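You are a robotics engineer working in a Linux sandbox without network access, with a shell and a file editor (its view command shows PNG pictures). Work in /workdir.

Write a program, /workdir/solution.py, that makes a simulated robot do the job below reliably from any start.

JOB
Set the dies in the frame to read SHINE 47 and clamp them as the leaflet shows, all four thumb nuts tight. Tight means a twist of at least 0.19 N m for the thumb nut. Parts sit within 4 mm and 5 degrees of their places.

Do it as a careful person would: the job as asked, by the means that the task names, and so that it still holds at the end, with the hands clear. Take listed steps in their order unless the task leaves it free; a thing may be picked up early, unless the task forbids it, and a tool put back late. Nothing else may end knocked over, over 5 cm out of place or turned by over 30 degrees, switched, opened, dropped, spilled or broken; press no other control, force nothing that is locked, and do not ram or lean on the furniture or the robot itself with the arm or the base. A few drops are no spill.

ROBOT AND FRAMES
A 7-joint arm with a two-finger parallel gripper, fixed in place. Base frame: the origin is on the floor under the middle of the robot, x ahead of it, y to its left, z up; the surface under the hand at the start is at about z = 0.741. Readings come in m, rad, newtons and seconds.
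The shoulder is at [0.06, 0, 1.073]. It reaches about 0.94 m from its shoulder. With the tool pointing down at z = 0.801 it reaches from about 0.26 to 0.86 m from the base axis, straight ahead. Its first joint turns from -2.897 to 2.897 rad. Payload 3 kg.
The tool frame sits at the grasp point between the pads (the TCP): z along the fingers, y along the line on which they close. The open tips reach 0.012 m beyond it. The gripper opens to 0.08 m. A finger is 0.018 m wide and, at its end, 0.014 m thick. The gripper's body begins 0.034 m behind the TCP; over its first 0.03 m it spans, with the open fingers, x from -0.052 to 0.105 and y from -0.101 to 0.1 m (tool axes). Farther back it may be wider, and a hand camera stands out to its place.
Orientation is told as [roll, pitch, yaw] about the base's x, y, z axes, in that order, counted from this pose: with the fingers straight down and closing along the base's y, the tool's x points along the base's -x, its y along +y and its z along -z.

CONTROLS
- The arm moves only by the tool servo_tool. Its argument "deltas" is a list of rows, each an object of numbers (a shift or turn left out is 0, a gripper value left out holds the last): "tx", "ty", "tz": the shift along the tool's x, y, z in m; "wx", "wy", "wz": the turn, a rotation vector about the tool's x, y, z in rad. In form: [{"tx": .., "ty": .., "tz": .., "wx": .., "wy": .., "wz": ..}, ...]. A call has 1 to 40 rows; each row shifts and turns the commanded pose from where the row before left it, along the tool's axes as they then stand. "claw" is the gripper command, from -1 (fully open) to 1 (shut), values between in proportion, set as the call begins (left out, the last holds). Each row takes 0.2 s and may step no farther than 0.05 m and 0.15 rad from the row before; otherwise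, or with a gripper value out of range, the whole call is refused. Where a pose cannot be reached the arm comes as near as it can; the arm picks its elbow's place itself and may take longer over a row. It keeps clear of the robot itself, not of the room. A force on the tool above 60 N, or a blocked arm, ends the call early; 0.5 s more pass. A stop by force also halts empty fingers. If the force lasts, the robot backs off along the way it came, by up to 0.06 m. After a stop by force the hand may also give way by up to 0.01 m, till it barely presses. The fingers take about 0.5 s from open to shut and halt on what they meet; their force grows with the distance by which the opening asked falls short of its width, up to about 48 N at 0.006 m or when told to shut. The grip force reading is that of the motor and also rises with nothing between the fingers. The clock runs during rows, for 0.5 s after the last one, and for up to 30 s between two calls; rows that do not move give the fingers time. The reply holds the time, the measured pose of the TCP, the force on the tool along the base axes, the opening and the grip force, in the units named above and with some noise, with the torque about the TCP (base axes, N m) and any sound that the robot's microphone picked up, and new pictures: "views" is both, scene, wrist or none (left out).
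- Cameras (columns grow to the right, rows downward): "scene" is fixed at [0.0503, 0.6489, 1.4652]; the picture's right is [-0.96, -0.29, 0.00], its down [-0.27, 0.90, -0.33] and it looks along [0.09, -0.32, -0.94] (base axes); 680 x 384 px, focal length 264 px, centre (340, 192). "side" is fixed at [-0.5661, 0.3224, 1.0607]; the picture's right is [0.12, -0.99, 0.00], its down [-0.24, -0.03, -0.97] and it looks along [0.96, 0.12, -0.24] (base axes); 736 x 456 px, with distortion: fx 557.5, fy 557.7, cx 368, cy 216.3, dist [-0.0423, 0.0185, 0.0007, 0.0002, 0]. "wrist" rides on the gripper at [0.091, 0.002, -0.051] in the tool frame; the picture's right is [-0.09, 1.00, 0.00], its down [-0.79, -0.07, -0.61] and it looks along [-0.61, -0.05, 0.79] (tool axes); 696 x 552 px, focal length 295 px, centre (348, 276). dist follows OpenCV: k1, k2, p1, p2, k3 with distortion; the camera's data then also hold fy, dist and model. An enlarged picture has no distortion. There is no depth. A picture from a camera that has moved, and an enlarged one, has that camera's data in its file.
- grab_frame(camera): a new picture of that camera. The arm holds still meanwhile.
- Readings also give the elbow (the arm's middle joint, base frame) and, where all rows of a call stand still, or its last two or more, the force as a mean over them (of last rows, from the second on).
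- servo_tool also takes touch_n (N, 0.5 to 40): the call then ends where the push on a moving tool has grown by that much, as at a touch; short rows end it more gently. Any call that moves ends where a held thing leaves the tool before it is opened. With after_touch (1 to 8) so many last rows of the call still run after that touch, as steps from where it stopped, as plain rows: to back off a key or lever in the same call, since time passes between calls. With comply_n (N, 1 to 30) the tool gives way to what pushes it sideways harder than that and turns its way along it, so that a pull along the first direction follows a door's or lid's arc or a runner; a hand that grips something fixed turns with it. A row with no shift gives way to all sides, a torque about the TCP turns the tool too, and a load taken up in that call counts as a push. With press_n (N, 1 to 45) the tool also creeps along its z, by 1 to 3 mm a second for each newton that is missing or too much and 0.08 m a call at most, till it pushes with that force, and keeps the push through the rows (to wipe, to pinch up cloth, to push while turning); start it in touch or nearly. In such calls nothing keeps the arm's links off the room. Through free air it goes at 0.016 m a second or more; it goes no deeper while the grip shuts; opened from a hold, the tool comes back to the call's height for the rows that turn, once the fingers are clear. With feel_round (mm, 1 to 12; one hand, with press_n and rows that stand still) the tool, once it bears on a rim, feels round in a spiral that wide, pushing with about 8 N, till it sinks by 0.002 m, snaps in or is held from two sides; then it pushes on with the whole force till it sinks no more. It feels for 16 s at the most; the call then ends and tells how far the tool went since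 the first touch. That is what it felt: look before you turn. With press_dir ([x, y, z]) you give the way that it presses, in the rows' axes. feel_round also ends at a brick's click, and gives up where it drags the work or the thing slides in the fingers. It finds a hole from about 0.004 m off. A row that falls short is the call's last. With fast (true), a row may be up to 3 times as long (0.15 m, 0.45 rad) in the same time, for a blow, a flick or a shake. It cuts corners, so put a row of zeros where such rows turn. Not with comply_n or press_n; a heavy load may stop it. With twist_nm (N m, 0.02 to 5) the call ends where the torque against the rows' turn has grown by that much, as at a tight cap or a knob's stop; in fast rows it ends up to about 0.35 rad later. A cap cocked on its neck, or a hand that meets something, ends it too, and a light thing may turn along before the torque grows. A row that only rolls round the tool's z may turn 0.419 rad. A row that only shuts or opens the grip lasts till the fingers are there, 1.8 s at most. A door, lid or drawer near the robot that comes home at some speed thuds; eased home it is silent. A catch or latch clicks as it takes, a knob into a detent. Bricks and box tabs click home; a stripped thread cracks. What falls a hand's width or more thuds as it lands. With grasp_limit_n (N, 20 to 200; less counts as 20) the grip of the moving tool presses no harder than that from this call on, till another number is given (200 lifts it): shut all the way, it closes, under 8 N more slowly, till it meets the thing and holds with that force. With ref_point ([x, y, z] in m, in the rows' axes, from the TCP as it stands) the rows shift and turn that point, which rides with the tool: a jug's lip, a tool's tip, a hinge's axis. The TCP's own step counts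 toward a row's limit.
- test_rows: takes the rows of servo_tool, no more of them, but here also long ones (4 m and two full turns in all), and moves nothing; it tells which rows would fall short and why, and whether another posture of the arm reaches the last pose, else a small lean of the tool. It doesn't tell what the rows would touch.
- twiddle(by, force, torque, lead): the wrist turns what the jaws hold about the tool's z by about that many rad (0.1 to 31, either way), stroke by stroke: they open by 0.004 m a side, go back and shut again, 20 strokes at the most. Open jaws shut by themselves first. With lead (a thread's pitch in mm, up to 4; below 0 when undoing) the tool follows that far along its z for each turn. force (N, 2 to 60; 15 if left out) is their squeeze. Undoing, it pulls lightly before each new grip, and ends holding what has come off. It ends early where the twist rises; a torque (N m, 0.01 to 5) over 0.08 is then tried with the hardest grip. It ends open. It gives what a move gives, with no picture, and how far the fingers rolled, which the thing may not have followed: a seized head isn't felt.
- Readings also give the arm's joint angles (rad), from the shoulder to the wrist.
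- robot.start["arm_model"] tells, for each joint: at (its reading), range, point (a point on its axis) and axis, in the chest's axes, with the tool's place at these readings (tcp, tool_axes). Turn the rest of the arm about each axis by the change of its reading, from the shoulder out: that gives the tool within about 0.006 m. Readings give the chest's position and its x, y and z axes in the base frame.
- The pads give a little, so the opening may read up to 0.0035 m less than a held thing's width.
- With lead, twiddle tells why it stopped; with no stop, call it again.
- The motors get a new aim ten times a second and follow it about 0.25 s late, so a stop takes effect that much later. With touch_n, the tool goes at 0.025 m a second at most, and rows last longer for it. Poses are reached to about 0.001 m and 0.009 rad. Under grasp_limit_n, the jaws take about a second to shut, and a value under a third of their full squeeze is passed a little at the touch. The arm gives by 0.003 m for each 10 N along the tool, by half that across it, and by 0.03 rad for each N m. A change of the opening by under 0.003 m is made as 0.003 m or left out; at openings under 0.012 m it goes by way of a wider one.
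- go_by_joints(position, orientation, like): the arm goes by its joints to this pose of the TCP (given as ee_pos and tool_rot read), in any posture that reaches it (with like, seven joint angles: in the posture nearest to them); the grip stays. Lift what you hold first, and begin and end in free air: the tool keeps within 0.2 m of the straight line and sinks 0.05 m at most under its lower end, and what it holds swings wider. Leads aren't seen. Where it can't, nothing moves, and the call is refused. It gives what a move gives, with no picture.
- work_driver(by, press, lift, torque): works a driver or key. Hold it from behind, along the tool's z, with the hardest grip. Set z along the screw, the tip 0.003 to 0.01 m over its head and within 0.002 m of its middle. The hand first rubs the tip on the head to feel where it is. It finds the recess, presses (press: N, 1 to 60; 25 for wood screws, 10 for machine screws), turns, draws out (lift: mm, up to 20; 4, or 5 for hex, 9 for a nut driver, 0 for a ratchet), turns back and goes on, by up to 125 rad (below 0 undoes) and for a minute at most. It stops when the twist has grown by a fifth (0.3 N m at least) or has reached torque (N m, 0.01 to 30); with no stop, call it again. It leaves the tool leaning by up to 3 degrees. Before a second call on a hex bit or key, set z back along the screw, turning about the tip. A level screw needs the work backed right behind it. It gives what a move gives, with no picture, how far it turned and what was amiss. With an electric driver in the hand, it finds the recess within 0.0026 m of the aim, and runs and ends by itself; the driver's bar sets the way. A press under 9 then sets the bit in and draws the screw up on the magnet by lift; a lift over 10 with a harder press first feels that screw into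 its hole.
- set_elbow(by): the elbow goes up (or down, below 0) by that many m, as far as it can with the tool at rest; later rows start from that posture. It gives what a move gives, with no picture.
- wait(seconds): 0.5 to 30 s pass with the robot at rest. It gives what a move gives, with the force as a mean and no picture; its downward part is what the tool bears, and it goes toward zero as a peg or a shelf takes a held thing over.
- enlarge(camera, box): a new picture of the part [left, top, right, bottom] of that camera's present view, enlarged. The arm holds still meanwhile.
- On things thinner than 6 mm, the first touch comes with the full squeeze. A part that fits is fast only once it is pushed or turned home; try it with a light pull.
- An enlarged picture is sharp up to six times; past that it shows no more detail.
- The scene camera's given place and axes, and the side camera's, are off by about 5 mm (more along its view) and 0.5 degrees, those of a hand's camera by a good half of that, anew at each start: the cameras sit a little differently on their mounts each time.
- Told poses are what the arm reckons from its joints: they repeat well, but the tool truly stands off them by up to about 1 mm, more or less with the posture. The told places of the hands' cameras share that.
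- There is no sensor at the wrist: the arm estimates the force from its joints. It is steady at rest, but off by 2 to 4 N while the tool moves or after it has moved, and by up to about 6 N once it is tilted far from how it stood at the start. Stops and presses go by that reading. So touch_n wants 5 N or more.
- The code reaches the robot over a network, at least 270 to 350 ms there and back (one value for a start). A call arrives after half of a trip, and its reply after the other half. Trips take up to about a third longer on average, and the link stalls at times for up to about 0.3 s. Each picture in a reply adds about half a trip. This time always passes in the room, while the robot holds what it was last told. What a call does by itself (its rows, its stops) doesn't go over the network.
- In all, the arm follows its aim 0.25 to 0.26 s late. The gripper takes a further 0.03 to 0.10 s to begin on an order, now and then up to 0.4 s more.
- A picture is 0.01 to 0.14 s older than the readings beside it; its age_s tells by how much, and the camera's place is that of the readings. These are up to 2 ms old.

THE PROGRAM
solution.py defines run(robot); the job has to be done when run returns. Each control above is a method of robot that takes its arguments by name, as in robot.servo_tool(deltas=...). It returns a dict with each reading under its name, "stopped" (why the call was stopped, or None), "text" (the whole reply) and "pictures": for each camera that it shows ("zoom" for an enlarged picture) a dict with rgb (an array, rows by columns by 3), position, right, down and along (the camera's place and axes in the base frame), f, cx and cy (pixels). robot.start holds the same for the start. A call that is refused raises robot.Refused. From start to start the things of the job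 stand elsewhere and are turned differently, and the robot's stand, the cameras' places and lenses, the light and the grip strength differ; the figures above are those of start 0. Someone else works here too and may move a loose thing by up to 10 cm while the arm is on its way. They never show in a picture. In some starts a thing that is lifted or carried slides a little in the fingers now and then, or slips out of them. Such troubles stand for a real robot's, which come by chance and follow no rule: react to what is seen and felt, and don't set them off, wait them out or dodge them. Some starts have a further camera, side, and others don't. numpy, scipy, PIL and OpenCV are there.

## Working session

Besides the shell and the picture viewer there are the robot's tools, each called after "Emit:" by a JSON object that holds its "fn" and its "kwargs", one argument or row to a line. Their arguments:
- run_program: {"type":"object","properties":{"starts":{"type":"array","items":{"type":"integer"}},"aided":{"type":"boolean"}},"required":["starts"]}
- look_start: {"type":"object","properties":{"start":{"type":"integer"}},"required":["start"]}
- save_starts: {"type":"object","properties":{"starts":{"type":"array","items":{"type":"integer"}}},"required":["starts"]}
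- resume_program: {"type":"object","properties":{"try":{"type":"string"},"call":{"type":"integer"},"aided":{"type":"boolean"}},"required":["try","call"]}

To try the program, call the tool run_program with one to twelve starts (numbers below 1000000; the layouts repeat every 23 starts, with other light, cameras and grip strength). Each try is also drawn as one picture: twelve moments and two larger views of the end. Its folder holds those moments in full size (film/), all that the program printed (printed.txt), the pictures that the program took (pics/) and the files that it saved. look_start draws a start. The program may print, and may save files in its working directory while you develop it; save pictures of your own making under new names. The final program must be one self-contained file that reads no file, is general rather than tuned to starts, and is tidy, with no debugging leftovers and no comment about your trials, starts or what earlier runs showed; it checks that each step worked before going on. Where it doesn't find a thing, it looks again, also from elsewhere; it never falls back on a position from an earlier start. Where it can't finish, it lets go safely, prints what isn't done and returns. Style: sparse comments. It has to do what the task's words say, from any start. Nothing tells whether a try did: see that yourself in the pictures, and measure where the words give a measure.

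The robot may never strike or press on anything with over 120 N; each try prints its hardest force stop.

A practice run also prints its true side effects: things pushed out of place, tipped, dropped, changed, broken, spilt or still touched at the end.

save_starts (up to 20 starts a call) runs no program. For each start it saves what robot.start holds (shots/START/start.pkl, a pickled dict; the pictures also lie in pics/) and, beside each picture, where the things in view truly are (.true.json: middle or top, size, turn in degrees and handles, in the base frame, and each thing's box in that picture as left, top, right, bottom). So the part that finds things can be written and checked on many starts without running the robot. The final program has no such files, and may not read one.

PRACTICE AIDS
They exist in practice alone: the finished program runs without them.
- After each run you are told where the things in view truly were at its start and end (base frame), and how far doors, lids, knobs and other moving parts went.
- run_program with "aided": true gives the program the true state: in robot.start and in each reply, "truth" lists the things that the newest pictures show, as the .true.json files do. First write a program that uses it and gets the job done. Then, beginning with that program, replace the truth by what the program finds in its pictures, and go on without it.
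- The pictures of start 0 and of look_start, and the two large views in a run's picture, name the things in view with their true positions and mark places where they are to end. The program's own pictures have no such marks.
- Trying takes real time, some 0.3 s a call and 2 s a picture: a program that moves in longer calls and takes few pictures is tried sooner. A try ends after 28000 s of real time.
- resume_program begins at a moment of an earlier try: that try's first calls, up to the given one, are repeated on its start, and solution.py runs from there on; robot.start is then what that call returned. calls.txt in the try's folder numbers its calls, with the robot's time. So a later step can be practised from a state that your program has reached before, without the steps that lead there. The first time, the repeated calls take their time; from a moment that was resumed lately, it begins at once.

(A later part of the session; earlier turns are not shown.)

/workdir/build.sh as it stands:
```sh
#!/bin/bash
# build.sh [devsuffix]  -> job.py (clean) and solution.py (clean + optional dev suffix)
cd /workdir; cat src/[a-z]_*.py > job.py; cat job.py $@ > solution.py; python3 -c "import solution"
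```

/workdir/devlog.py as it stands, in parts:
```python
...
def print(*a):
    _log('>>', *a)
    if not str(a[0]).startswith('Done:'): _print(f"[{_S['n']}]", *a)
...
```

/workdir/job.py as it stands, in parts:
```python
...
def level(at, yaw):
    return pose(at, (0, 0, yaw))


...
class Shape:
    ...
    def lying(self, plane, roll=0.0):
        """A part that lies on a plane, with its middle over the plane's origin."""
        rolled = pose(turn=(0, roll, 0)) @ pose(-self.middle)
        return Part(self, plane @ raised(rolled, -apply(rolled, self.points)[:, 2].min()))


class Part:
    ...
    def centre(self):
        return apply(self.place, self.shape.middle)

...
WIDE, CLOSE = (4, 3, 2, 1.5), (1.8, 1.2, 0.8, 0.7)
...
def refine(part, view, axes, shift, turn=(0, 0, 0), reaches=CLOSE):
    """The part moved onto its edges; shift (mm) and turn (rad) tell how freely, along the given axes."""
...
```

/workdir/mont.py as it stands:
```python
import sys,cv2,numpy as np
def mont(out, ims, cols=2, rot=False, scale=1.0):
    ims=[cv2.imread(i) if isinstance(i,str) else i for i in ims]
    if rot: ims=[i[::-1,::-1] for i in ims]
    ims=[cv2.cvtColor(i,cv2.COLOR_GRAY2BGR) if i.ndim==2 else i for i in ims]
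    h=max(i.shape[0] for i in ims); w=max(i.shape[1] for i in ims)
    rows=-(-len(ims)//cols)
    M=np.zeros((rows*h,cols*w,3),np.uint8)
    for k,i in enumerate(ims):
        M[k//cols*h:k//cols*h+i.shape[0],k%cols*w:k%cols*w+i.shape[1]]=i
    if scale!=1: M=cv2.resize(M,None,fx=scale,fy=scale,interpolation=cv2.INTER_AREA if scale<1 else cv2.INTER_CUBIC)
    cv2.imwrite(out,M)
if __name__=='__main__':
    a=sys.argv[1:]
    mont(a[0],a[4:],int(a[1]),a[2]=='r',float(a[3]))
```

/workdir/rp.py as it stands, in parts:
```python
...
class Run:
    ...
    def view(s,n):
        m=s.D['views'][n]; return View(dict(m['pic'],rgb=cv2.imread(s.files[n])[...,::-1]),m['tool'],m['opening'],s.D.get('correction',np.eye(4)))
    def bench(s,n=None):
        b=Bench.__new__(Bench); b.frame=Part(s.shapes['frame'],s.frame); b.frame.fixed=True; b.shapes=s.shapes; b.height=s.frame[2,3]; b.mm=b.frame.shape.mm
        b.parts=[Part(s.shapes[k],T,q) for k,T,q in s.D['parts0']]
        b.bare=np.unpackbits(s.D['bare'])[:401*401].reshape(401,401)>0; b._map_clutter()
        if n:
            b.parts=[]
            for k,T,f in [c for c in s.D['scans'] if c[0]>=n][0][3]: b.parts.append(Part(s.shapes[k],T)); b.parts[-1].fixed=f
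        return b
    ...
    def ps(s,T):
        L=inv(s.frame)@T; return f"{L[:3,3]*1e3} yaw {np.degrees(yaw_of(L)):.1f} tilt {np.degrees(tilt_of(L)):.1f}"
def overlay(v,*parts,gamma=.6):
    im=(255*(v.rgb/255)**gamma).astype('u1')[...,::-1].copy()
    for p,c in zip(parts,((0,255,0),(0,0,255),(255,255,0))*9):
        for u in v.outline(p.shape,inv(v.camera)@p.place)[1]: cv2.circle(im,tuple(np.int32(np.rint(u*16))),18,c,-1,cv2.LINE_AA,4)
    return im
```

```bash
cd /workdir && cat src/e_grasp.py src/f_survey.py
```

```text
# ---------------------------------------------------------------- grasps

# hold is the tool's pose on the held part; skew is how the fingers stand to it before they square it up.
Grasp = namedtuple("Grasp", "cost hold width opening final skew", defaults=(None, 0, 0, False, np.eye(4)))
ENDS, SIDES = (0, np.pi), (-np.pi / 2, np.pi / 2)
STEEPEST = 1.1


@cache
def upright_holds(shape):
    """Ways to hold a part, the preferred first. Only a final one can put it into the frame."""
    if shape.kind == "nut":
        ways = [(0, yaw, NUT_WIDTH, (0, 0, 7), 0) for yaw in np.arange(24) * np.pi / 12]
    elif shape.kind == "bar":
        ways = [(10 + abs(x) / 50 if x else 0, yaw, 20, (x, 0, 3.5), 0) for yaw in ENDS for x in range(-150, 151, 50)]
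    else:
        ways = [(0, yaw, 62, (0, 0, 11), 0) for yaw in ENDS]
        ways += [(7.5 + abs(y) / 4 + z / 2 + 15 * abs(skew), yaw, shape.width, (0, y, z), skew)
                 for yaw, y, z, skew in product(SIDES, (0, -11, 11, -22, 22), (5, 9), (0, -0.4, 0.4))]
    options = []
    for (cost, yaw, width, tips, skew), pitch in product(ways, np.arange(-7, 8) * 0.13):
        final = cost == 0 and abs(pitch) < (0.1 if shape.kind in ("nut", "bar") else 0.2)
        tips = np.multiply(tips, shape.mm) + 9 * MM * abs(np.sin(pitch)) * UP
        hold, width = upright_tool(tips, yaw, pitch) @ pose((0, 0, -FINGER_TIP)), width * shape.mm
        options.append(Grasp(max(cost, 0 if final else 10) + 22 * abs(pitch), hold, width, width + 0.028 * abs(skew),
                             final, level(tips, skew) @ pose(-tips)))
    return sorted(options, key=lambda option: option.cost)


def lean_to_set_down(held):
    """The tool's pitch that brings a held part as near upright as the table lets the hand."""
    hand, wanted = hand_points(0.05), np.arctan2(held.place[0, 2], -held.place[2, 2])
    for pitch in np.linspace(np.clip(wanted, -STEEPEST, STEEPEST), 0, 24):
        up = np.array([np.sin(pitch), 0, -np.cos(pitch)])
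        if (hand @ up + 0.04 * hand[:, 2]).min() > (held.points @ up).min() + 2 * MM:
            break
    return pitch


@cache
def righting_holds(shape, up):
    """Ways to hold a part whose direction `up` points upward, first those that leave it most nearly upright."""
    if shape.kind == "nut":
        ways = [(yaw, NUT_WIDTH, (0, 0, z)) for yaw in np.arange(12) * np.pi / 6 for z in (12, 9.5)]
    else:
        ways = [(yaw, 62, (x, 0, 15)) for yaw in ENDS for x in (0, -9, 9)]
        ways += [(yaw, shape.width, (0, y, 5)) for yaw in SIDES for y in (0, -32, 32)]
    options = []
    for (yaw, width, spot), pitch, aside in product(ways, np.arange(-36, 36) * np.pi / 36, (0, -5.5, 5.5)):
        hold = upright_tool(np.multiply(spot, shape.mm), yaw, pitch) @ pose((aside * MM, 0, -8 * MM))
        if -hold[:3, 2] @ up > np.cos(STEEPEST) and abs(hold[:3, 1] @ up) < 0.4:
            held = Part(shape, inv(hold))
            left = tilt_of(upright_tool((0, 0, 0), 0, lean_to_set_down(held)) @ held.place)
            if (apply(hold, hand_points(0.05)) @ up).min() > (shape.points @ up).min():
                options.append(Grasp(10 + 30 * max(left, 0.15) + abs(aside) / 5, hold, *[width * shape.mm] * 2))
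    return sorted(options, key=lambda option: option.cost)


def holds(part):
    if part.toppled:
        return righting_holds(part.shape, tuple(part.place[2, :3].round(2)))
    return upright_holds(part.shape)


def awkwardness(bench, tool, opening, obstacles):
    """A cost for working with the hand at this pose; infinite where it cannot."""
    if not (reachable(tool) and reachable(raised(tool, 0.04))):
        return np.inf
    points = apply(tool, hand_points(opening))
    clear = min(points[:, 2].min() - bench.height,
                *(bench.clearance(raised(tool, up), hand_boxes(opening), obstacles) for up in (0, 0.012)))
    if clear < 0.5 * MM:
        return np.inf
    snags = sum(norm((snag - tool)[:3, 3]) < 5 * MM and norm(turn_of(inv(snag) @ tool)) < 0.1 for snag in bench.snags)
    return (max(0, 3 - clear / MM) ** 2 + 0.6 * max(0, 8 - bench.room(points) / MM)
            + 0.15 * lean_and_twist(tool)[1] ** 2 + 6 * snags)


def tools_for(target, shape, in_hand):
    """The tool poses that put a held part on its target."""
    period = np.pi / 6 if shape.kind == "nut" else shape.period
    return [target @ level((0, 0, 0), yaw) @ inv(in_hand) for yaw in np.arange(0, 6.2, period)]


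def plan_grasp(bench, part, target, obstacles, limit=np.inf):
    best = Grasp(np.inf)
    if part.toppled:
        obstacles = np.vstack([obstacles, part.points])
    for grasp in holds(part):
        if grasp.cost >= min(best.cost, limit):
            break
        if grasp.final and not any(map(reachable, tools_for(target, part.shape, inv(grasp.hold)))):
            grasp = grasp._replace(cost=grasp.cost + 10, final=False)
        for spare, extra in ((13 * MM, 0), (6 * MM, 2)):
            opening = min(FULL_OPENING, grasp.opening + spare)
            cost = grasp.cost + extra + awkwardness(bench, part.place @ grasp.skew @ grasp.hold, opening, obstacles)
            if cost < min(best.cost, limit):
                best = grasp._replace(cost=cost, opening=opening)
    return best


def plan_set_down(bench, held, tool, opening, target, dragging):
    """A tool pose that leaves the held part on free table, where it can best be taken again."""
    now, obstacles = apply(tool, held.centre), bench.solid_points()
    release = upright_tool((0, 0, 0), yaw_of(tool), lean_to_set_down(held))
    release[:3, 3] -= (*apply(release, held.centre)[:2], apply(release, held.points)[:, 2].min())
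    resting = Part(held.shape, release @ held.place).settled()
    step, turns = (0.01, (0, -0.1, 0.1)) if dragging else (0.03, np.arange(-3, 5) * np.pi / 4)
    moves = product(np.arange(-12, 13) * step, np.arange(-12, 13) * step, turns)
    best, least, easiest = None, np.inf, holds(resting)[0].cost
    for effort, x, y, turn in sorted((20 * np.hypot(x, y) + abs(turn), x, y, turn) for x, y, turn in moves):
        if effort >= least:
            break
        spot = level((now[0] + x, now[1] + y, bench.height), turn)
        goal, part = spot @ release, Part(held.shape, spot @ resting.place)
        if not reachable(goal) or bench.inland[bench.cells(part.points[::7])].min() < 0.015 + 0.06 * part.toppled:
            continue
        if bench.clearance(part.place, part.shape.boxes, obstacles) < 0.012:
            continue
        if dragging and min(bench.clearance(way @ held.place, part.shape.boxes, obstacles)
                            for way in between(tool, goal, 0.01)) < 0:
            continue
        cost = effort + awkwardness(bench, goal, opening + 0.01, obstacles)
        if cost < least:
            cost += plan_grasp(bench, part, target, obstacles, easiest + min(9, least - cost)).cost - easiest
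        if cost < least:
            best, least = goal, cost
    return best


def plan_push(bench, part, target):
    """Start and end for shut fingers that push a hemmed-in part along till it can be gripped."""
    obstacles, plans = bench.solid_points(part), [(np.inf, None, None)]
    for angle in yaw_of(part.place) + np.radians(range(0, 360, {"bar": 180, "nut": 30}.get(part.kind, 90))):
        way = level((0, 0, 0), angle)[:3, 0]
        behind = part.centre + way * (((part.points - part.centre) @ way).min() - 0.02)
        behind[2] = part.points[:, 2].min() + FINGER_TIP + 4 * MM
        starts = [upright_tool(behind, angle + yaw) for yaw in SIDES + ENDS]
        cost, start = min(((awkwardness(bench, tool, 0, obstacles), tool) for tool in starts), key=itemgetter(0))
        for length in np.arange(0.02, 0.13, 0.015):
            pushed, end = part.moved(np.eye(4), way * length), pose(way * (length + 8 * MM)) @ start
            if np.isinf(cost) or not reachable(end) or bench.inland[bench.cells(pushed.centre)] < 0.02:
                break
            cost += 1 + 30 * (bench.clearance(pushed.place, part.shape.boxes, obstacles) < 0)
            plans.append((cost + plan_grasp(bench, pushed, target, obstacles, holds(part)[0].cost + 16).cost, start, end))
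    cost, start, end = min(plans, key=itemgetter(0))
    if np.isinf(cost):
        raise Trouble(f"no way to grip or free the {part.kind}")
    return start, end


# ---------------------------------------------------------------- first look round

# Over the frame: x, y and height in m, yaw and pitch in degrees.
CALIBRATION_POSES = (
    (-0.2, 0, 0.22, 0, 0), (-0.14, 0, 0.075, 0, 0), (0, 0, 0.075, 0, 0), (0.1, 0, 0.075, 0, 0),
    (0.1, 0, 0.14, 0, 25), (0.13, -0.02, 0.09, 45, 0), (0.13, 0, 0.075, 90, 0), (0, 0, 0.22, 90, 0),
    (0, -0.1, 0.14, 90, -20), (0, 0.03, 0.16, 90, 20), (-0.13, 0, 0.075, 90, 0), (-0.13, -0.02, 0.09, 135, 0),
    (-0.1, 0, 0.14, 180, 25), (-0.1, 0, 0.075, 180, 0), (0, 0, 0.075, 180, 0), (0.14, 0, 0.075, 180, 0),
    (0.2, 0, 0.22, 180, 0))


def sweep(arm, radius):
    """Looks down from high up, from the hand's own bearing outward, till the frame's surroundings are seen."""
    bearings = list(bearing(arm.tool[:3, 3]) + 0.42 * np.arange(-7, 8))
    middle, frame, sights = bearings[7] - 0.1, None, []
    arm.rise(max(0, ROUGH_TABLE_HEIGHT + 0.38 - arm.tool[2, 3]))
    while bearings := sorted((b for b in bearings if abs(b) < 2.5), key=lambda b: abs(b - middle)):
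        heading = bearings.pop(0)
        if frame and abs(heading - middle) > 1.1:
            break
        ground = level((*SHOULDER[:2], ROUGH_TABLE_HEIGHT), heading)
        arm.follow(between(arm.tool, ground @ upright_tool((radius, 0, 0.38), 0, 0.26)))
        view, centre = arm.look(), apply(ground, (radius + 0.07, 0, 0))
        sights.append((view, centre))
        for place, scale in frame_candidates(view, centre):
            found, _ = fit_frame([view], place, scale, (14, 10, 7, 5, 3))
            found.score -= abs(np.log(found.shape.mm / MM)) ** 2 * 8
            if found.score > (frame.score if frame else 0.85):
                frame, middle = found, bearing(found.centre)
    return frame, sights


def calibrate(arm, frame, far_views):
    """Looks at the frame from many sides. Gives the frame and the error in the camera's mounting."""
    frame, _ = fit_frame(far_views, frame.place, frame.shape.mm / MM, (10, 7, 5, 3), free_mount=True)
    views = []
    for *at, yaw, pitch in CALIBRATION_POSES:
        tool = frame.place @ upright_tool(at, *np.radians([yaw, pitch]))
        if reachable(tool):
            arm.follow(between(arm.tool, tool))
            views.append(arm.look())
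    reaches = (10, 7, 5, 3, 2, 1.5, 1, 0.7, 0.7)
    return fit_frame(views + far_views, frame.place, frame.shape.mm / MM, reaches, free_mount=True)


def survey(arm):
    """Finds the frame, calibrates the wrist camera on it, and maps the table."""
    for radius in (0.51, 0.58, 0.44):
        frame, sights = sweep(arm, radius)
        views = [view for view, _ in sights]
        if frame:
            frame, correction = calibrate(arm, frame, views)
            if frame.score > 0.75:
                break
    else:
        raise Trouble("the frame is not to be found")
    arm.correction, arm.mount = correction, arm.mount @ correction
    for view in views:
        view.camera = view.camera @ correction
    bench = Bench(frame, views)
    for view, centre in sights:
        bench.update(view, centre, 0.36)
    return bench
```

```bash
cd /workdir && cat src/g_job.py
```

```text
# ---------------------------------------------------------------- handling

class Handler:
    """Finds, takes and puts down loose parts."""

    def __init__(self, arm, bench):
        self.arm, self.bench, self.grips, self.tried = arm, bench, 0, []

    def travel(self, goal, opening=None):
        arm = self.arm
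        if abs(arm.joints[2]) > 1.2 and not arm.held:
            aloft = level((*SHOULDER[:2], self.bench.height), bearing(arm.tool[:3, 3])) @ upright_tool((0.5, 0, 0.42), 0)
            arm.follow(self.bench.route(arm.tool, aloft, arm.opening, None))
            if arm.error(aloft)[0] < 0.03:
                arm.straighten()
        arm.follow(self.bench.route(arm.tool, goal, opening or arm.opening, arm.held), opening)
        if arm.error(goal)[0] > 0.012:
            raise Trouble("the hand fell short of its pose")

    def descend(self, goal, opening=None):
        """Brings the empty fingers down to a pose, gently on the last stretch."""
        if self.arm.error(goal)[0] > 0.06:
            self.travel(raised(goal, 0.035), opening)
        if self.arm.error(goal)[0] > 0.01:
            self.arm.settle(raised(goal, 0.02))
        if not self.arm.ease(goal):
            self.bench.snags.append(goal)
            raise Trouble("the fingers met something on their way down")

    def view_from(self, point, distance=0.27):
        """A tool pose from which the camera looks steeply down on a point."""
        options = []
        for turn, pitch in product((0, -0.5, 0.5, 1.0, 1.6, 2.9), (0.4, 0.25, 0.1, -0.05)):
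            camera = upright_tool((0, 0, 0), bearing(point) + turn, pitch) @ self.arm.mount
            tool = drawn_in(pose(point - apply(camera, (0, -0.1 * distance, distance))) @ camera @ inv(self.arm.mount))
            sight = (tool @ self.arm.mount)[:3, 3] - point
            crowding = max(0, 0.02 - self.bench.room(apply(tool, hand_points(FULL_OPENING))))
            options.append((abs(turn) + 25 * norm(sight[:2]) + 200 * crowding + 100 * (not reachable(tool)), tool))
        return min(options, key=lambda option: option[0])[1]

    def scan(self, point, kind):
        with suppress(Trouble):
            self.travel(self.view_from(point, 0.34 if kind == "bar" else 0.27), FULL_OPENING)
        self.bench.update(self.arm.look(), point, 0.24, kind)

    def measure(self, part, shift=(2, 2, 0.3)):
        """A close look at a part that is in view."""
        view = self.arm.zoom(part.points)
        seen = self.bench.fitted(part, view, shift)
        if seen.score < 0.8:
            seen = best_of([seen, self.bench.fitted(part, view, shift, WIDE + CLOSE)])
        if seen.score < (0.42 if seen.toppled else 0.6):
            raise Trouble(f"the {part.kind} is not where it was expected")
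        part.place = seen.place
        return part

    def search_spots(self):
        grid = np.zeros_like(self.bench.bare)
        grid[::50, ::50] = True
        spots = self.bench.spots(grid & (self.bench.inland > -0.03))
        return sorted((spot for spot in spots if norm((spot - SHOULDER)[:2]) < 0.95),
                      key=lambda spot: norm(spot - self.arm.tool[:3, 3]))

    def locate(self, kind, target):
        """Looks for a loose part where one was last seen, and then all over the table."""
        def in_view(part):
            return norm(part.centre - looked_at) < 0.04

        def effort(part):
            if norm(part.centre - target[:3, 3]) < 0.04:
                return -np.inf
            grasp = plan_grasp(bench, part, target, bench.solid_points(part))
            tries = sum(norm(part.centre - spot) < 5 * MM for spot in self.tried)
            return min(30, grasp.cost) + 8 * tries - 60 * part.score - 12 * in_view(part) - 3 * part.centre[2] / MM

        bench, spots, looked_at = self.bench, self.search_spots(), np.inf
        for _ in range(len(spots) + 10):
            part = min(bench.loose(kind), key=effort, default=None)
            if part and in_view(part):
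                try:
                    return self.measure(part)
                except Trouble:
                    bench.parts.remove(part)
            elif part or spots:
                looked_at = part.centre if part else spots.pop(0)
                self.scan(looked_at, kind)
        raise Trouble(f"the {kind} is not to be found")

    def seize(self, part, grasp):
        arm, bench = self.arm, self.bench
        lookout, along = raised(part.place @ grasp.skew @ grasp.hold, 0.04), 2
        if part.kind == "bar":
            # A bar's lengthwise place shows well only from over one of its ends.
            over_end = lookout @ pose((0.085, 0, 0))
            free = grasp.final and awkwardness(bench, over_end, grasp.opening, bench.solid_points()) < 5
            lookout, along = (over_end, 2) if free else (lookout, 0)
        self.travel(lookout, grasp.opening)
        expected = part.place
        if norm(turn_of(inv(expected) @ self.measure(part, (along, 2, 0.3)).place)) > 0.3:
            raise Trouble(f"the {part.kind} lies otherwise than it seemed")
        self.descend(part.place @ grasp.skew @ grasp.hold)
        arm.grip(0)
        self.grips += 1
        if abs(arm.opening - grasp.width) > 4 * MM:
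            raise Trouble(f"the grip missed the {part.kind}")
        bench.parts.remove(part)
        in_hand = inv(arm.tool) @ part.place @ grasp.skew
        arm.held = Part(part.shape, pose(in_hand[:3, 3] * (1, 0, 1), turn_of(inv(grasp.hold))))

    def let_go(self, rise=0.04):
        held, self.arm.held = self.arm.held, None
        if held:
            held = Part(held.shape, self.arm.tool @ held.place)
            self.bench.parts.append(held)
        self.arm.grip(self.arm.opening + 9 * MM)
        if rise:
            self.arm.rise(rise)
        return held

    def set_down(self, target):
        """Leaves the held part where it can be taken properly. A bar held off its middle is dragged there."""
        arm = self.arm
        dragging = abs(arm.held.centre[0]) > 0.04
        goal = plan_set_down(self.bench, arm.held, arm.tool, arm.opening, target, dragging)
        if goal is None:
            arm.ease(raised(arm.tool, self.bench.height - apply(arm.tool, arm.held.points)[:, 2].min()))
        elif dragging:
            arm.ease(raised(goal, 0.5 * MM), touch=15)
        else:
            self.travel(raised(goal, 0.015))
            arm.ease(goal)
        self.let_go()

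    def check_hold(self):
        """Measures the held part in the fingers; tells how far it has moved there."""
        held, tool = self.arm.held, self.arm.tool
        part = Part(held.shape, tool @ held.place)
        view = self.arm.zoom(part.points)
        slide, tip = {"bar": (0, 0.03), "nut": (0, 0.12)}.get(part.kind, (3, 0.12))
        sunk = best_of(refine(part.moved(tool, drop * MM * UP), view, tool, (0, 0.3, 2)) for drop in (0, 3, 6))
        tipped = best_of(refine(guess.moved(tool, 0 * UP, (0, way * tip, 0)), view, tool, (slide, 0.3, 2), (0, tip, 0))
                         for guess in (sunk, part) for way in (0, -1, 1, -2, 2))
        seen = likelier(sunk, tipped, 2 * MM)
        if seen.score < 0.38:
            raise Trouble(f"the {part.kind} does not show in the fingers as it should")
        if seen is tipped or (seen.centre - part.centre) @ tool[:3, 2] > 0:
            self.arm.held = Part(held.shape, inv(tool) @ seen.place)
        return self.arm.held.distance(held)

    def push(self, part, target):
        start, end = plan_push(self.bench, part, target)
        self.arm.grip(0)
        self.descend(start)
        self.arm.ease(end, touch=15)
        part.place = pose(self.arm.tool[:3, 3] - start[:3, 3]) @ part.place
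        self.arm.rise(0.04)

    def fetch(self, part, target):
        """Takes the part so that it can go to its target, or else moves it to where it can be so taken."""
        self.tried.append(part.centre)
        grasp = plan_grasp(self.bench, part, target, self.bench.solid_points(part))
        if grasp.hold is None:
            self.push(part, target)
            return False
        self.seize(part, grasp)
        if not grasp.final:
            self.set_down(target)
        return grasp.final

    def lower(self, target, height):
        """Carries the held part over its target and lowers it there, trying a little aside where it catches."""
        def turning(tool):
            swing = abs(wrap(yaw_of(tool) - yaw_of(arm.tool)))
            return abs(lean_and_twist(tool)[1]) + (2.5 * swing if kind == "bar" else 0)

        arm, kind = self.arm, self.arm.held.kind
        tool = min(filter(reachable, tools_for(target, arm.held.shape, arm.held.place)), key=turning, default=None)
        if tool is None:
            raise Trouble(f"the {kind} is held the wrong way round")
        target = tool @ arm.held.place
        for nudge in (0 * UP, 0 * UP, *1.3 * MM * compass(4)):
            self.travel(raised(tool, height + 0.008))
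            self.check_hold()
            tool = target @ pose(nudge) @ inv(arm.held.place)
            if self.bench.clearance(tool, hand_boxes(arm.opening), self.bench.fixed_points()) < -MM:
                raise Trouble(f"the {kind} has slid too far in the fingers")
            arm.settle(raised(tool, height))
            # A bar that catches at one end tips in the fingers without being felt.
            if arm.ease(tool) and (kind != "bar" or self.check_hold() < 4 * MM):
                return
        raise Trouble(f"the {kind} caught on its way down")


# ---------------------------------------------------------------- the job

class Job(Handler):
    ATTEMPTS = 12

    @staticmethod
    def sits(part, target, slack):
        """Whether a part is on its target, within slack (mm) along the frame's axes."""
        off = inv(target) @ part.place
        turn = max(tilt_of(off), 0 if part.kind == "nut" else abs(wrap(yaw_of(off), part.shape.period)))
        return (abs(off[:3, 3]) / MM < slack).all() and turn < {"bar": 0.016, "nut": 0.15}.get(part.kind, 0.05)

    def recover(self, target):
        if self.arm.held:
            self.arm.grip(0)
        if self.arm.held and self.arm.opening > 8 * MM:
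            self.set_down(target)
        else:
            self.let_go()

    def persist(self, name, target, attempt):
        """Repeats an attempt till it tells of success, freeing the hand after any trouble."""
        troubled = False
        for _ in range(self.ATTEMPTS):
            try:
                if troubled:
                    self.recover(target)
                troubled = False
                if attempt():
                    return
            except Trouble as trouble:
                print(f"{name}: {trouble}; trying again")
                troubled = True
        raise Trouble(f"no success with the {name}")

    def install(self, kind, target, slack, put):
        """Finds and puts in a part till it is seen to sit on its target. A nut's seat also has to be felt."""
        def attempt():
            part = self.locate(kind, target)
            if kind == "nut" or not self.sits(part, target, slack):
                part = put(part)
            if part:
                part.fixed = self.sits(part, target, slack)
            return part and part.fixed

        self.persist(kind, target, attempt)

    def middle_of_gap(self, x):
        """The middle of the free stretch of the pocket about x."""
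        taken = np.array([-POCKET_END, POCKET_END])
        for part in self.bench.parts:
            if part.fixed:
                taken = np.append(taken, apply(inv(self.bench.frame.place), part.points)[:, 0] / self.bench.mm)
        return (taken[taken < x].max() + taken[taken > x].min()) / 2

    def set_die(self, kind, x, press):
        """Lowers a die into the pocket beside its place and slides it there, pressing a little beyond."""
        def place(at):
            return self.bench.at(at, 0, POCKET_FLOOR + 0.4)

        def put(part):
            inside = self.sits(part, place(x), (8, 2, 2))
            if not self.fetch(part, place(x)):
                return None
            if not inside:
                self.lower(place(np.clip(self.middle_of_gap(x), x - 5, x + 5)), 0.024)
            off = inv(place(x + press)) @ self.arm.tool @ self.arm.held.place
            self.arm.ease(pose(-off[0, 3] * place(x)[:3, 0]) @ self.arm.aim(), touch=15)
            return self.measure(self.let_go())

        for die in self.bench.parts:
            die.fixed &= die.kind != kind
        if kind == "spacer":
            x = self.middle_of_gap(x)
        self.install(kind, place(x), (1.5 if press else 2, 2, 2), put)

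    def check_row(self):
        """Looks over the whole row, and sets again whatever is not in its place."""
        def attempt():
            self.travel(self.view_from(bench.frame.centre), FULL_OPENING)
            view, amiss = self.arm.zoom(bench.frame.points), dict(ROW)
            for part in bench.parts:
                if part.fixed and (seen := bench.fitted(part, view, (2, 2, 0.3))).score > 0.58:
                    if self.sits(seen, bench.at(ROW[part.kind][0], 0, POCKET_FLOOR), (3, 3, 3)):
                        del amiss[part.kind]
            grips = self.grips
            for kind, place in amiss.items():
                self.set_die(kind, *place)
            return grips == self.grips

        bench = self.bench
        self.persist("row", bench.frame.place, attempt)

    def lay_bar(self, y):
        # The inner finger has to stay over the dies, so the bar slides down the last of the studs by itself.
        seat, on_studs = self.bench.at(0, y, RAIL_TOP), self.bench.at(0, y, POCKET_FLOOR + DIE_HEIGHT - 1)

        def put(part):
            if not self.fetch(part, on_studs):
                return None
            self.lower(on_studs, 0.016)
            bar = self.let_go(rise=0.08)
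            bar.place = raised(bar.place, seat[2, 3] - bar.place[2, 3])
            return self.measure(bar, (0.5, 2, 0.3))

        self.install("bar", seat, (4, 3, 3), put)

    def turn_nut(self, place, angle):
        tips = place[:3, 3] + 8 * self.bench.mm * UP
        tool = upright_tool(tips, bearing(tips) + np.pi / 4) @ pose((0, 0, -FINGER_TIP))
        self.descend(tool, NUT_WIDTH * self.bench.mm + 0.012)
        return self.arm.twiddle(angle)

    def fit_nut(self, x, y):
        seat, on_thread = self.bench.at(x, y, RAIL_TOP + BAR_HEIGHT), self.bench.at(x, y, STUD_TOP - 5)

        def put(nut):
            if self.sits(nut, on_thread, (4, 4, 9)):
                nut.place = on_thread
            elif self.fetch(nut, on_thread):
                self.lower(on_thread, 0.01)
                nut = self.let_go(rise=0)
            else:
                return None
            turned, tight = 0, False
            while turned < 55 and not tight:
                angle, tight = self.turn_nut(nut.place, 14)
                nut.place = raised(nut.place, max(seat[2, 3] - nut.place[2, 3], -angle / (2 * np.pi) * PITCH * MM))
                turned += max(angle, 5)
            self.arm.rise(0.04)
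            return self.measure(nut, (0.5, 0.5, 3))

        self.install("nut", seat, (3, 3, 1.5), put)

    def tighten(self):
        """Goes round the nuts till each is felt to be tight, and gives each a firm stroke more."""
        def attempt():
            for stud in list(loose):
                _, tight = self.turn_nut(self.bench.at(*stud, RAIL_TOP + BAR_HEIGHT), 3)
                self.arm.wring(0.55)
                self.arm.rise(0.03)
                if tight:
                    loose.remove(stud)
            return not loose

        loose = list(STUDS.values())
        self.persist("nuts", self.bench.frame.place, attempt)

    def withdraw(self):
        if self.arm.held:
            self.recover(self.bench.frame.place)
        self.let_go()
        self.travel(self.view_from(self.bench.frame.centre, 0.3))


# Each die's place along the pocket and the way it is pressed there. The slack is gathered about the spacer.
ROW = {kind: (-POCKET_END + (i + 0.5) * DIE_WIDTH, -0.9) for i, kind in enumerate("SHINE")}
ROW |= {kind: (POCKET_END - (i + 0.5) * DIE_WIDTH, 0.9) for i, kind in enumerate("74")}
ROW["spacer"] = ((ROW["E"][0] + ROW["4"][0]) / 2, 0)
STUDS = {"back left": (-STUD_X, STUD_Y), "back right": (STUD_X, STUD_Y),
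         "front right": (STUD_X, -STUD_Y), "front left": (-STUD_X, -STUD_Y)}
STEPS = [*((f"setting {kind}", Job.set_die, kind, *ROW[kind]) for kind in "SHINE"),
         ("setting 4", Job.set_die, "4", ROW["4"][0] - 3.5, 0),
         ("setting 7", Job.set_die, "7", *ROW["7"]),
         ("closing up 47", Job.set_die, "4", *ROW["4"]),
         ("setting the spacer", Job.set_die, "spacer", *ROW["spacer"]),
         ("checking the row", Job.check_row),
         ("laying the back bar", Job.lay_bar, STUD_Y),
         ("laying the front bar", Job.lay_bar, -STUD_Y),
         *((f"fitting the {name} nut", Job.fit_nut, *stud) for name, stud in STUDS.items()),
         ("tightening the nuts", Job.tighten)]


def run(robot):
    arm, job, steps = Arm(robot), None, list(STEPS)
    try:
        job = Job(arm, survey(arm))
        while steps:
            name, action, *arguments = steps[0]
            action(job, *arguments)
            print("Done:", name)
            steps.pop(0)
    except (Trouble, robot.Refused) as trouble:
        print(f"Stopped: {trouble}. Not done:", ", ".join(step[0] for step in steps))
    for _ in range(3 if job else 0):
        try:
            job.withdraw()
            break
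        except (Trouble, robot.Refused) as trouble:
            print(f"Withdrawing: {trouble}")
```

```bash
cd /workdir && cat devlog.py inject.py lg.sh rp.py show.py t18.py t21.py; ls runs | tail -30
```

```text
# ======== DEV ONLY ========
import pickle as _pk, time as _time, traceback as _tb, sys as _sys
np.set_printoptions(suppress=True, precision=1, linewidth=200)
_LOG = []; _D = dict(views={}, fits=[], scans=[]); _S = dict(n=0, clock=0, bench=None, truth=None)
def _log(*a): _LOG.append(f"[{_S['n']} {_S['clock']:.0f}s] " + ' '.join(map(str, a)))
class _Robot:
    def __init__(s, r): s._r = r; s.start = r.start; s.Refused = r.Refused
    def __getattr__(s, name):
        f = getattr(s._r, name)
        def call(**kw):
            _S['n'] += 1
            r = f(**kw); _S['clock'] = r.get('clock', _S['clock'])
            j = r.get('joint angles')
            if j and (int(abs(j[2]) / .6) != _S.get('j', 0) or name == 'go_by_joints'):
                _S['j'] = int(abs(j[2]) / .6); _log(' joints', name, np.array(j), r['ee_pos'])
            if r.get('truth'): _S['truth'] = r['truth']
            snd = [l for l in r['text'].split('\n') if any(w in l for w in ('sound', 'thud', 'crack', 'click', 'heard'))]
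            if r['stopped'] or name == 'twiddle' or snd or 'press_n' in kw:
                _log(name, {k: (round(v, 2) if isinstance(v, float) else v) for k, v in kw.items() if k != 'deltas'}, '->', (r['stopped'] or '')[:60], r.get('ee_pos'), r.get('wrist_force'), 'w', r.get('width'), r.get('fingers rolled', ''), snd or '')
            return r
        return call
_vi = View.__init__
def _view_init(s, picture, tool, opening, correction):
    _vi(s, picture, tool, opening, correction); s.n = _S['n']
    _D['views'][s.n] = dict(pic={k: v for k, v in picture.items() if k != 'rgb'}, tool=tool, opening=opening, correction=correction, truth=_S['truth'])
View.__init__ = _view_init
def _ps(T, base=None):
    L = inv(_S['bench'].frame.place if base is None else base) @ T
    return f"{L[:3,3]*1e3} yaw {np.degrees(yaw_of(L)):.1f} tilt {np.degrees(tilt_of(L)):.1f}"
def _hook(owner, name, after=None, before=None):
    f = owner[name] if isinstance(owner, dict) else getattr(owner, name)
    def g(*a, **k):
        c = before(*a, **k) if before else None
        r = f(*a, **k)
        if after: after(r, c, *a, **k)
        return r
    if isinstance(owner, dict): owner[name] = g
    else: setattr(owner, name, g)
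def _after_measure(r, c, b, part, view, shift, reaches=CLOSE):
    if reaches != WIDE:
        d = inv(c) @ r.place
        _log(' measure', part.kind, _ps(r.place), 'd', d[:3, 3] * 1e3, f'q {r.score:.2f}', *_S['alt'])
        _D['fits'].append(('measure', part.kind, view.n, c, r.place, r.score))
        _D.setdefault('screens', {})[view.n] = [(p.kind, p.place, p.fixed) for p in view.screens]
def _before_measure(b, part, *a, **k):
    _S['alt'] = []; return part.place
_hook(Bench, 'fitted', _after_measure, _before_measure)
def _after_likelier(r, c, a, b, apart):
    d = inv(a.place) @ b.place
    _S['alt'].append(f"| {a.score:.2f}>{b.score:.2f} {(apply(d, a.shape.middle) - a.shape.middle)*1e3}{np.degrees(turn_of(d))}" + (' TAKEN' if r is b else ''))
_hook(globals(), 'likelier', _after_likelier)
def _after_survey(b, c, arm):
    _S['bench'] = b; _D.update(frame=b.frame.place, scale=b.mm / MM, correction=arm.correction, bare=np.packbits(b.bare), parts0=[(p.kind, p.place, p.score) for p in b.parts])
    _log('frame', np.round(b.frame.place[:3, 3] * 1e3, 1), f'yaw {np.degrees(yaw_of(b.frame.place)):.2f} S {b.mm/MM:.4f} q {b.frame.score:.2f} cal', arm.correction[:3, 3] * 1e3, turn_of(arm.correction) * 1e3, 'parts', ''.join(sorted(p.kind[0] + '!' * bool(p.toppled) for p in b.parts)))
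_hook(globals(), 'survey', _after_survey)
def _after_update(r, c, b, view, centre, radius, wanted=None):
    new = [p for p in b.parts if p not in c]; gone = [p for p in c if p not in b.parts]
    _D['scans'].append((view.n, centre, radius, [(p.kind, p.place, p.fixed) for p in c]))
    same = lambda p, qs: any(q.kind == p.kind and norm(q.centre - p.centre) < 0.004 for q in qs)
    new, gone = [p for p in new if not same(p, gone)], [p for p in gone if not same(p, new)]
    if _S['bench'] and (new or gone):
        f = lambda ps: ' '.join(f"{p.kind}{apply(inv(b.frame.place), p.place[:3,3])*1e3}t{np.degrees(tilt_of(p.place)):.0f}q{p.score:.2f}".replace('  ', ' ') for p in ps)
        _log(' scan +', f(new), '-', f(gone))
_hook(Bench, 'update', _after_update, lambda b, *a: list(b.parts))
def _after_hold(r, c, h, *a, **k):
    p = h.arm.held; _log(' hold', p.kind, f'moved {r*1e3:.1f}', *_S['alt'])
    _D['fits'].append(('hold', p.kind, _S['n'], h.arm.tool @ c.place, h.arm.tool @ p.place, p.score))
def _before_hold(h):
    _S['alt'] = []; return h.arm.held
_hook(Handler, 'check_hold', _after_hold, _before_hold)
_hook(Handler, 'seize', lambda r, c, h, part, g: _log(' seized', part.kind, f'w {h.arm.opening*1e3:.1f}/{g.width*1e3:.1f}'),
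      lambda h, part, g: _log(' grasp', part.kind, f'cost {g.cost:.1f} final {g.final} r {norm((part.centre-SHOULDER)[:2]):.3f}', _ps(g.hold @ FINGERS_DOWN, np.eye(4))))
_hook(Handler, 'set_down', lambda r, c, h, *a, **k: _log(' set down', _ps(h.bench.parts[-1].place)))
def _after_ease(r, c, arm, goal, **k):
    e = (inv(goal) @ arm.tool)[:3, 3] * 1e3
    if norm(e) > 0.9: _log(' ease', r, e, arm.reading['wrist_force'])
_hook(Arm, 'ease', _after_ease)
_print = print
def print(*a):
    _log('>>', *a)
    if not str(a[0]).startswith('Done:'): _print(f"[{_S['n']}]", *a)
_run = run
def run(robot):
    t = _time.process_time()
    try: _run(_Robot(robot))
    except Exception: _print(_tb.format_exc()[-900:]); _log(_tb.format_exc())
    finally:
        open('log.txt', 'w').write('\n'.join(_LOG) + f'\ncpu {_time.process_time()-t:.0f}\n'); _pk.dump(_D, open('dev.pkl', 'wb'))

# ======== FAULT INJECTION (dev only) ========
_lower = Handler.lower; _I = dict(rng=None, done=set())
def _lower_faulty(h, target, height):
    arm = h.arm; kind = arm.held.kind; key = (kind, *np.round(target[:2, 3] / .03)) if len(kind) == 3 else kind
    rng = _I['rng'] = _I['rng'] or np.random.default_rng(int(abs(arm.robot.start['ee_pos'][0]) * 1e4) + SEED)
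    if key in _I['done']: return _lower(h, target, height)
    _I['done'].add(key)
    if rng.random() > CHANCE.get(kind, CHANCE['die']): return _lower(h, target, height)
    def travel(goal):
        del h.travel
        way = h.bench.route(arm.tool, goal, arm.opening, arm.held)
        arm.follow(way[:min(rng.integers(4, 17), int(len(way) * rng.uniform(.6, 1.1)))])
        if kind in ('nut', 'spacer') and rng.random() < .6:
            arm.follow(between(arm.tool, raised(arm.tool, .02) @ pose(turn=(0, rng.uniform(.4, .8), 0))))
        _log('INJECT drop', kind, _ps(arm.tool @ arm.held.place))
        arm.grip(arm.opening + .008); arm.rise(.02); arm.grip(0)
        raise Trouble('injected slip')
    h.travel = travel
    return _lower(h, target, height)
Handler.lower = _lower_faulty
SEED, CHANCE = 0, dict(die=.35, spacer=.5, bar=.9, nut=.5)
L () 
{ 
    cut -c1-${4:-150} runs/$1/log.txt | sed -n "/$2/,\$p" | head -$3 | tr -s ' ';
    echo
}
from job import *
import pickle,glob,json,time
from mont import mont
np.set_printoptions(suppress=True,precision=1,linewidth=200)
class Run:
    def __init__(s,name):
        s.dir=glob.glob(f'/workdir/runs/{name}')[0]; s.D=pickle.load(open(s.dir+'/dev.pkl','rb'))
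        files=sorted((f for f in glob.glob(s.dir+'/pics/*.png') if '/000_' not in f),key=lambda f:int(f.split('/')[-1].split('_')[0]))
        assert len(files)==len(s.D['views']),(len(files),len(s.D['views']))
        s.files=dict(zip(sorted(s.D['views']),files)); s.fits=s.D['fits']
        if 'frame' in s.D:
            s.frame=s.D['frame']; s.shapes={k:Shape(k,s.D['scale']) for k in (*GLYPHS,'spacer','bar','nut','frame')}
    def view(s,n):
        m=s.D['views'][n]; return View(dict(m['pic'],rgb=cv2.imread(s.files[n])[...,::-1]),m['tool'],m['opening'],s.D.get('correction',np.eye(4)))
    def bench(s,n=None):
        b=Bench.__new__(Bench); b.frame=Part(s.shapes['frame'],s.frame); b.frame.fixed=True; b.shapes=s.shapes; b.height=s.frame[2,3]; b.mm=b.frame.shape.mm
        b.parts=[Part(s.shapes[k],T,q) for k,T,q in s.D['parts0']]
        b.bare=np.unpackbits(s.D['bare'])[:401*401].reshape(401,401)>0; b._map_clutter()
        if n:
            b.parts=[]
            for k,T,f in [c for c in s.D['scans'] if c[0]>=n][0][3]: b.parts.append(Part(s.shapes[k],T)); b.parts[-1].fixed=f
        return b
    def handler(s,n=None):
        v=s.view(min(s.files))
        class A: mount=inv(v.tool)@v.camera
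        return Job(A,s.bench(n))
    def ps(s,T):
        L=inv(s.frame)@T; return f"{L[:3,3]*1e3} yaw {np.degrees(yaw_of(L)):.1f} tilt {np.degrees(tilt_of(L)):.1f}"
def overlay(v,*parts,gamma=.6):
    im=(255*(v.rgb/255)**gamma).astype('u1')[...,::-1].copy()
    for p,c in zip(parts,((0,255,0),(0,0,255),(255,255,0))*9):
        for u in v.outline(p.shape,inv(v.camera)@p.place)[1]: cv2.circle(im,tuple(np.int32(np.rint(u*16))),18,c,-1,cv2.LINE_AA,4)
    return im
from rp import *
import sys
def show(name,ns,width=400,cols=4):
    r=Run(name); ims=[]
    for n in ns:
        ims.append(cv2.resize(overlay(r.view(n),*[Part(r.shapes[k],b) for t,k,m,a,b,q in r.fits if m==n]),(width,width*552//696),interpolation=cv2.INTER_AREA))
        cv2.putText(ims[-1],str(n),(3,16),0,.6,(0,255,255),2)
    ims+=[0*ims[0]]*(-len(ims)%min(cols,len(ims)))
    cv2.imwrite('/workdir/v/a.png',np.vstack([np.hstack(ims[i:i+cols]) for i in range(0,len(ims),cols)]))
if __name__=='__main__': show(sys.argv[1],[int(x) for x in sys.argv[2].split(',')],*map(int,sys.argv[3:]))
from rp import *
import sys
def scan(r,n,kind):
    b=r.bench(n); c=[c for c in r.D['scans'] if c[0]>=n][0]; v=r.view(c[0]); t=time.time(); old=list(b.parts); b.update(v,c[1],c[2],kind)
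    return b,v,c[0],[p for p in b.parts if p not in old],time.time()-t
if __name__=='__main__':
  for a in sys.argv[2:]:
    name,n0,cnt=a.split(':'); r=Run(name)
    for c in [c for c in r.D['scans'] if c[0]>=int(n0)][:int(cnt)]:
        b,v,n,new,t=scan(r,c[0],sys.argv[1])
        print(name,n,f'{t:.0f}s',' | '.join(f"{p.kind} {r.ps(p.place)} q{p.score:.2f}" for p in new if p.kind==sys.argv[1] or p.score<.8))
from t18 import *
name,kind=sys.argv[1:3]; r=Run(name); f=Bench.fitted
def g(b,p,*a):
    s=f(b,p,*a)
    if p.kind==kind: print('  ',r.ps(p.place),'->',r.ps(s.place),round(s.score,2))
    return s
Bench.fitted=g
for n in map(int,sys.argv[3:]):
    b=r.bench(n); c=[c for c in r.D['scans'] if c[0]>=n][0]; v=r.view(c[0])
    print(n,[(r.ps(h.place),round(float(h.score),2)) for h in match_patterns(v,[b.shapes[kind].patterns[0]],pose((*c[1][:2],b.height)),c[2],.5)][:3])
    scan(r,n,kind)
025_start15
025_start5
025_start7
025_start8
026_start5
027_start5
028_start12
028_start13
028_start16
028_start17
029_start32
029_start34
029_start35
029_start40
029_start41
029_start42
029_start43
029_start44
030_start12
030_start17
030_start18
030_start20
031_start10
031_start14
031_start17
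031_start18
031_start2
031_start20
031_start21
031_start6
```

```bash
cd /workdir && ./build.sh devlog.py inject.py; . ./lg.sh; L 031_start21 'INJECT drop nut' 24 200; python3 show.py 031_start21 526,529 600 2
```

```text
[444 932s] INJECT drop nut [125.2 -90.4 70.2] yaw 63.8 tilt 31.4
[447 937s] >> nut: injected slip; trying again
[452 947s] scan + nut[ 141.7 -120. 0. ]t0q0.67 - nut[125.5 -90.9 90.3]t31q1.00
[455 953s] measure nut [99.7 88.7 0. ] yaw 38.9 tilt 0.0 d [-0.3 0.3 0.1] q 1.00
[455 953s] grasp nut cost 0.0 final True r 0.633 [ 0. 0. 18.9] yaw 75.0 tilt 0.0
[456 960s] joints servo_tool [ 1.3 0.8 -0.5 1.9 0.5 0.7 -0.8] [0.4956, 0.4582, 0.7893]
[457 960s] measure nut [99.6 89.4 -0.1] yaw 39.0 tilt 0.0 d [ 0.4 0.6 -0.1] q 0.83
[460 966s] seized nut w 24.5/25.6
[462 969s] hold nut moved 0.0 | 0.97>0.94 [ 0.1 -0. 0. ][ 0.2 -0. -0. ]
[464 973s] ease True [-1. 0. -0.1] [-2.1, 1.0, -0.2]
[467 1028s] twiddle {'by': 14, 'force': 15, 'torque': 0.2, 'lead': 1.2} -> [0.2767, 0.5744, 0.7808] [-0.8, -1.0, -0.2] w 0.0391 13.998 
[470 1086s] twiddle {'by': 14, 'force': 15, 'torque': 0.2, 'lead': 1.2} -> [0.2769, 0.5738, 0.7785] [-0.6, -0.3, 0.3] w 0.0391 13.998 
[473 1118s] twiddle {'by': 14, 'force': 15, 'torque': 0.2, 'lead': 1.2} -> the twist at the wrist rose to the torque asked for [0.2768, 0.5737, 0.7759] [-0.5, -1.1, 0.5] w 0.0384 5.428 
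[476 1124s] measure nut [-144. 43.1 25.7] yaw 89.8 tilt 0.0 d [ 0.4 -0.1 -0.4] q 0.95 | 0.95>0.95 [ 0.3 0.4 -0.5][0.9 1.2 0. ]
[476 1124s] >> Done: fitting the back left nut
[479 1129s] measure nut [ 28.2 122.9 0. ] yaw 39.4 tilt 0.0 d [-0.1 -0.2 0. ] q 1.00
[479 1129s] grasp nut cost 0.0 final True r 0.665 [ 0. 0. 18.9] yaw 75.0 tilt 0.0
[481 1135s] measure nut [ 28.3 123.4 -0. ] yaw 39.5 tilt 0.0 d [ 0.4 0.3 -0.1] q 0.91
[484 1141s] seized nut w 24.5/25.6
[486 1143s] hold nut moved 0.0 | 1.00>1.00 [ 0. -0. -0.1][-1.6 0.4 0. ]
[491 1202s] twiddle {'by': 14, 'force': 15, 'torque': 0.2, 'lead': 1.2} -> [0.501, 0.3951, 0.7812] [-0.2, -0.4, -0.2] w 0.0384 13.998 
[494 1259s] twiddle {'by': 14, 'force': 15, 'torque': 0.2, 'lead': 1.2} -> [0.5014, 0.3952, 0.7782] [-0.3, -0.9, -0.3] w 0.0388 13.998 
[497 1292s] twiddle {'by': 14, 'force': 15, 'torque': 0.2, 'lead': 1.2} -> the twist at the wrist rose to the torque asked for [0.5015, 0.3953, 0.7758] [-0.3, -0.7, -0.4] w 0.0394 5.445 
[500 1297s] measure nut [143.3 42.6 26.2] yaw 60.0 tilt 0.0 d [ 0.3 -0. 0.1] q 0.96 | 0.96>0.98 [ 0.9 0.9 -1.2][0.9 0.4 0.2]
```

View /workdir/v/a.png

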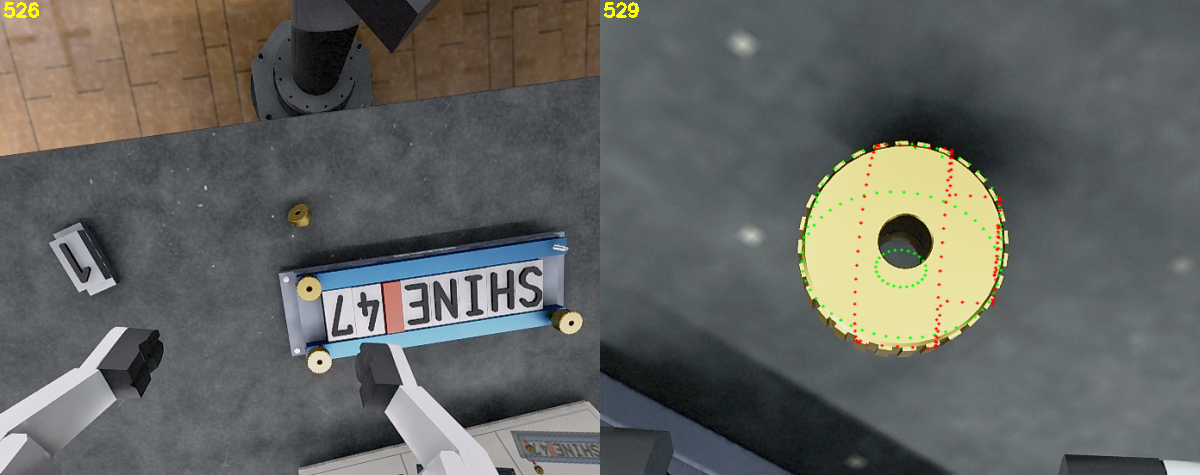

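```bash
cd /workdir && . ./lg.sh; L 031_start21 '^.52[0-9] ' 14 220; cat > t22.py <<'E'
from rp import *
r=Run('031_start21')
print([ (t['name'],t.get('middle'),t.get('size'),t.get('turn')) for t in r.D['views'][529]['truth'] if 'nut' in t['name']][:4]) if r.D['views'][529]['truth'] and isinstance(r.D['views'][529]['truth'][0],dict) and 'name' in r.D['views'][529]['truth'][0] else print(r.D['views'][529]['truth'][:2])
b=r.bench(529); v=r.view(529)
f=[f for f in r.fits if f[2]==529][0]
p=Part(b.shapes['nut'],f[3]); print(r.ps(p.place))
ims=[]
for roll in (0,np.pi):
    g=p.shape.lying(level((*p.centre[:2],b.height),0),roll)
    for reaches in (CLOSE,WIDE+CLOSE):
      for sh in (2,5):
        s=refine(g,v,np.eye(4),(sh,sh,.3),(0,0,.1),reaches); print(roll,sh,r.ps(s.place),s.score)
    ims.append(overlay(v,s))
cv2.imwrite('v/a.png',np.hstack(ims))
E
timeout 200 python3 t22.py
```

```text
[521 1466s] twiddle {'by': 14, 'force': 15, 'torque': 0.2, 'lead': 1.2} -> the twist at the wrist rose to the torque asked for [0.4484, 0.3291, 0.7761] [-1.0, -0.7, -0.1] w 0.0384 5.603 
[524 1472s] measure nut [143. -41.7 25.6] yaw 29.5 tilt 0.0 d [ 0.1 0.3 -0.6] q 0.98 | 0.98>1.00 [ 0.4 1.6 -1.7][0.8 1. 0.4]
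[524 1472s] >> Done: fitting the front right nut
[527 1475s] measure nut [ 140.8 -118.3 -0. ] yaw 38.0 tilt 0.0 d [ 0.1 0.2 -0.1] q 0.68
[527 1475s] measure nut [ 140.7 -118.3 -0. ] yaw 38.2 tilt 0.0 d [ 0. 0.3 -0.1] q 0.67
[527 1475s] grasp nut cost 0.0 final True r 0.434 [ 0. 0. 18.9] yaw 90.0 tilt 0.0
[529 1482s] measure nut [ 141. -118.4 -0.1] yaw 38.0 tilt 0.0 d [ 0.1 -0.2 -0.1] q 0.41
[529 1482s] measure nut [ 131.9 -126.6 13. ] yaw 38.2 tilt 90.0 d [-12.1 -1.1 13. ] q 0.43
[529 1482s] >> nut: the nut is not where it was expected; trying again
[534 1490s] measure nut [ 140.9 -118.2 -0. ] yaw 38.0 tilt 0.0 d [ 0.1 -0. -0. ] q 0.67
[534 1490s] measure nut [ 141. -118.2 -0. ] yaw 38.0 tilt 0.0 d [ 0.2 -0. -0. ] q 0.65
[534 1490s] grasp nut cost 0.0 final True r 0.434 [ 0. 0. 18.9] yaw 90.0 tilt 0.0
[536 1497s] measure nut [ 141. -118.3 -0.1] yaw 38.1 tilt 0.0 d [ 0. -0.1 -0.1] q 0.37
[536 1497s] measure nut [ 141.1 -118.6 -0.1] yaw 38.0 tilt 0.0 d [-0.1 -0.4 -0.1] q 0.42

[('thumb nut', None, [0.026, 0.026, 0.017], None), ('thumb nut', None, [0.026, 0.026, 0.017], None), ('thumb nut', None, [0.026, 0.026, 0.017], None), ('thumb nut', None, [0.026, 0.026, 0.017], None)]
[ 140.8 -118.3   -0. ] yaw 38.0 tilt 0.0
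0 2 [ 141.  -118.4   -0.1] yaw 38.8 tilt 0.0 0.3968253968253968
0 5 [ 141.  -118.4   -0.1] yaw 38.7 tilt 0.0 0.390625
0 2 [ 141.4 -118.6   -0.1] yaw 39.0 tilt 0.0 0.3157894736842105
0 5 [ 141.1 -118.5   -0.1] yaw 38.9 tilt 0.0 0.3968253968253968
3.141592653589793 2 [ 141.3 -118.3   16.7] yaw 38.9 tilt 180.0 0.15053763440860216
3.141592653589793 5 [ 141.1 -118.4   16.7] yaw 38.9 tilt 180.0 0.13978494623655913
3.141592653589793 2 [ 141.9 -119.9   16.6] yaw 38.5 tilt 180.0 0.2268041237113402
3.141592653589793 5 [ 141.9 -120.    16.6] yaw 38.5 tilt 180.0 0.28
```

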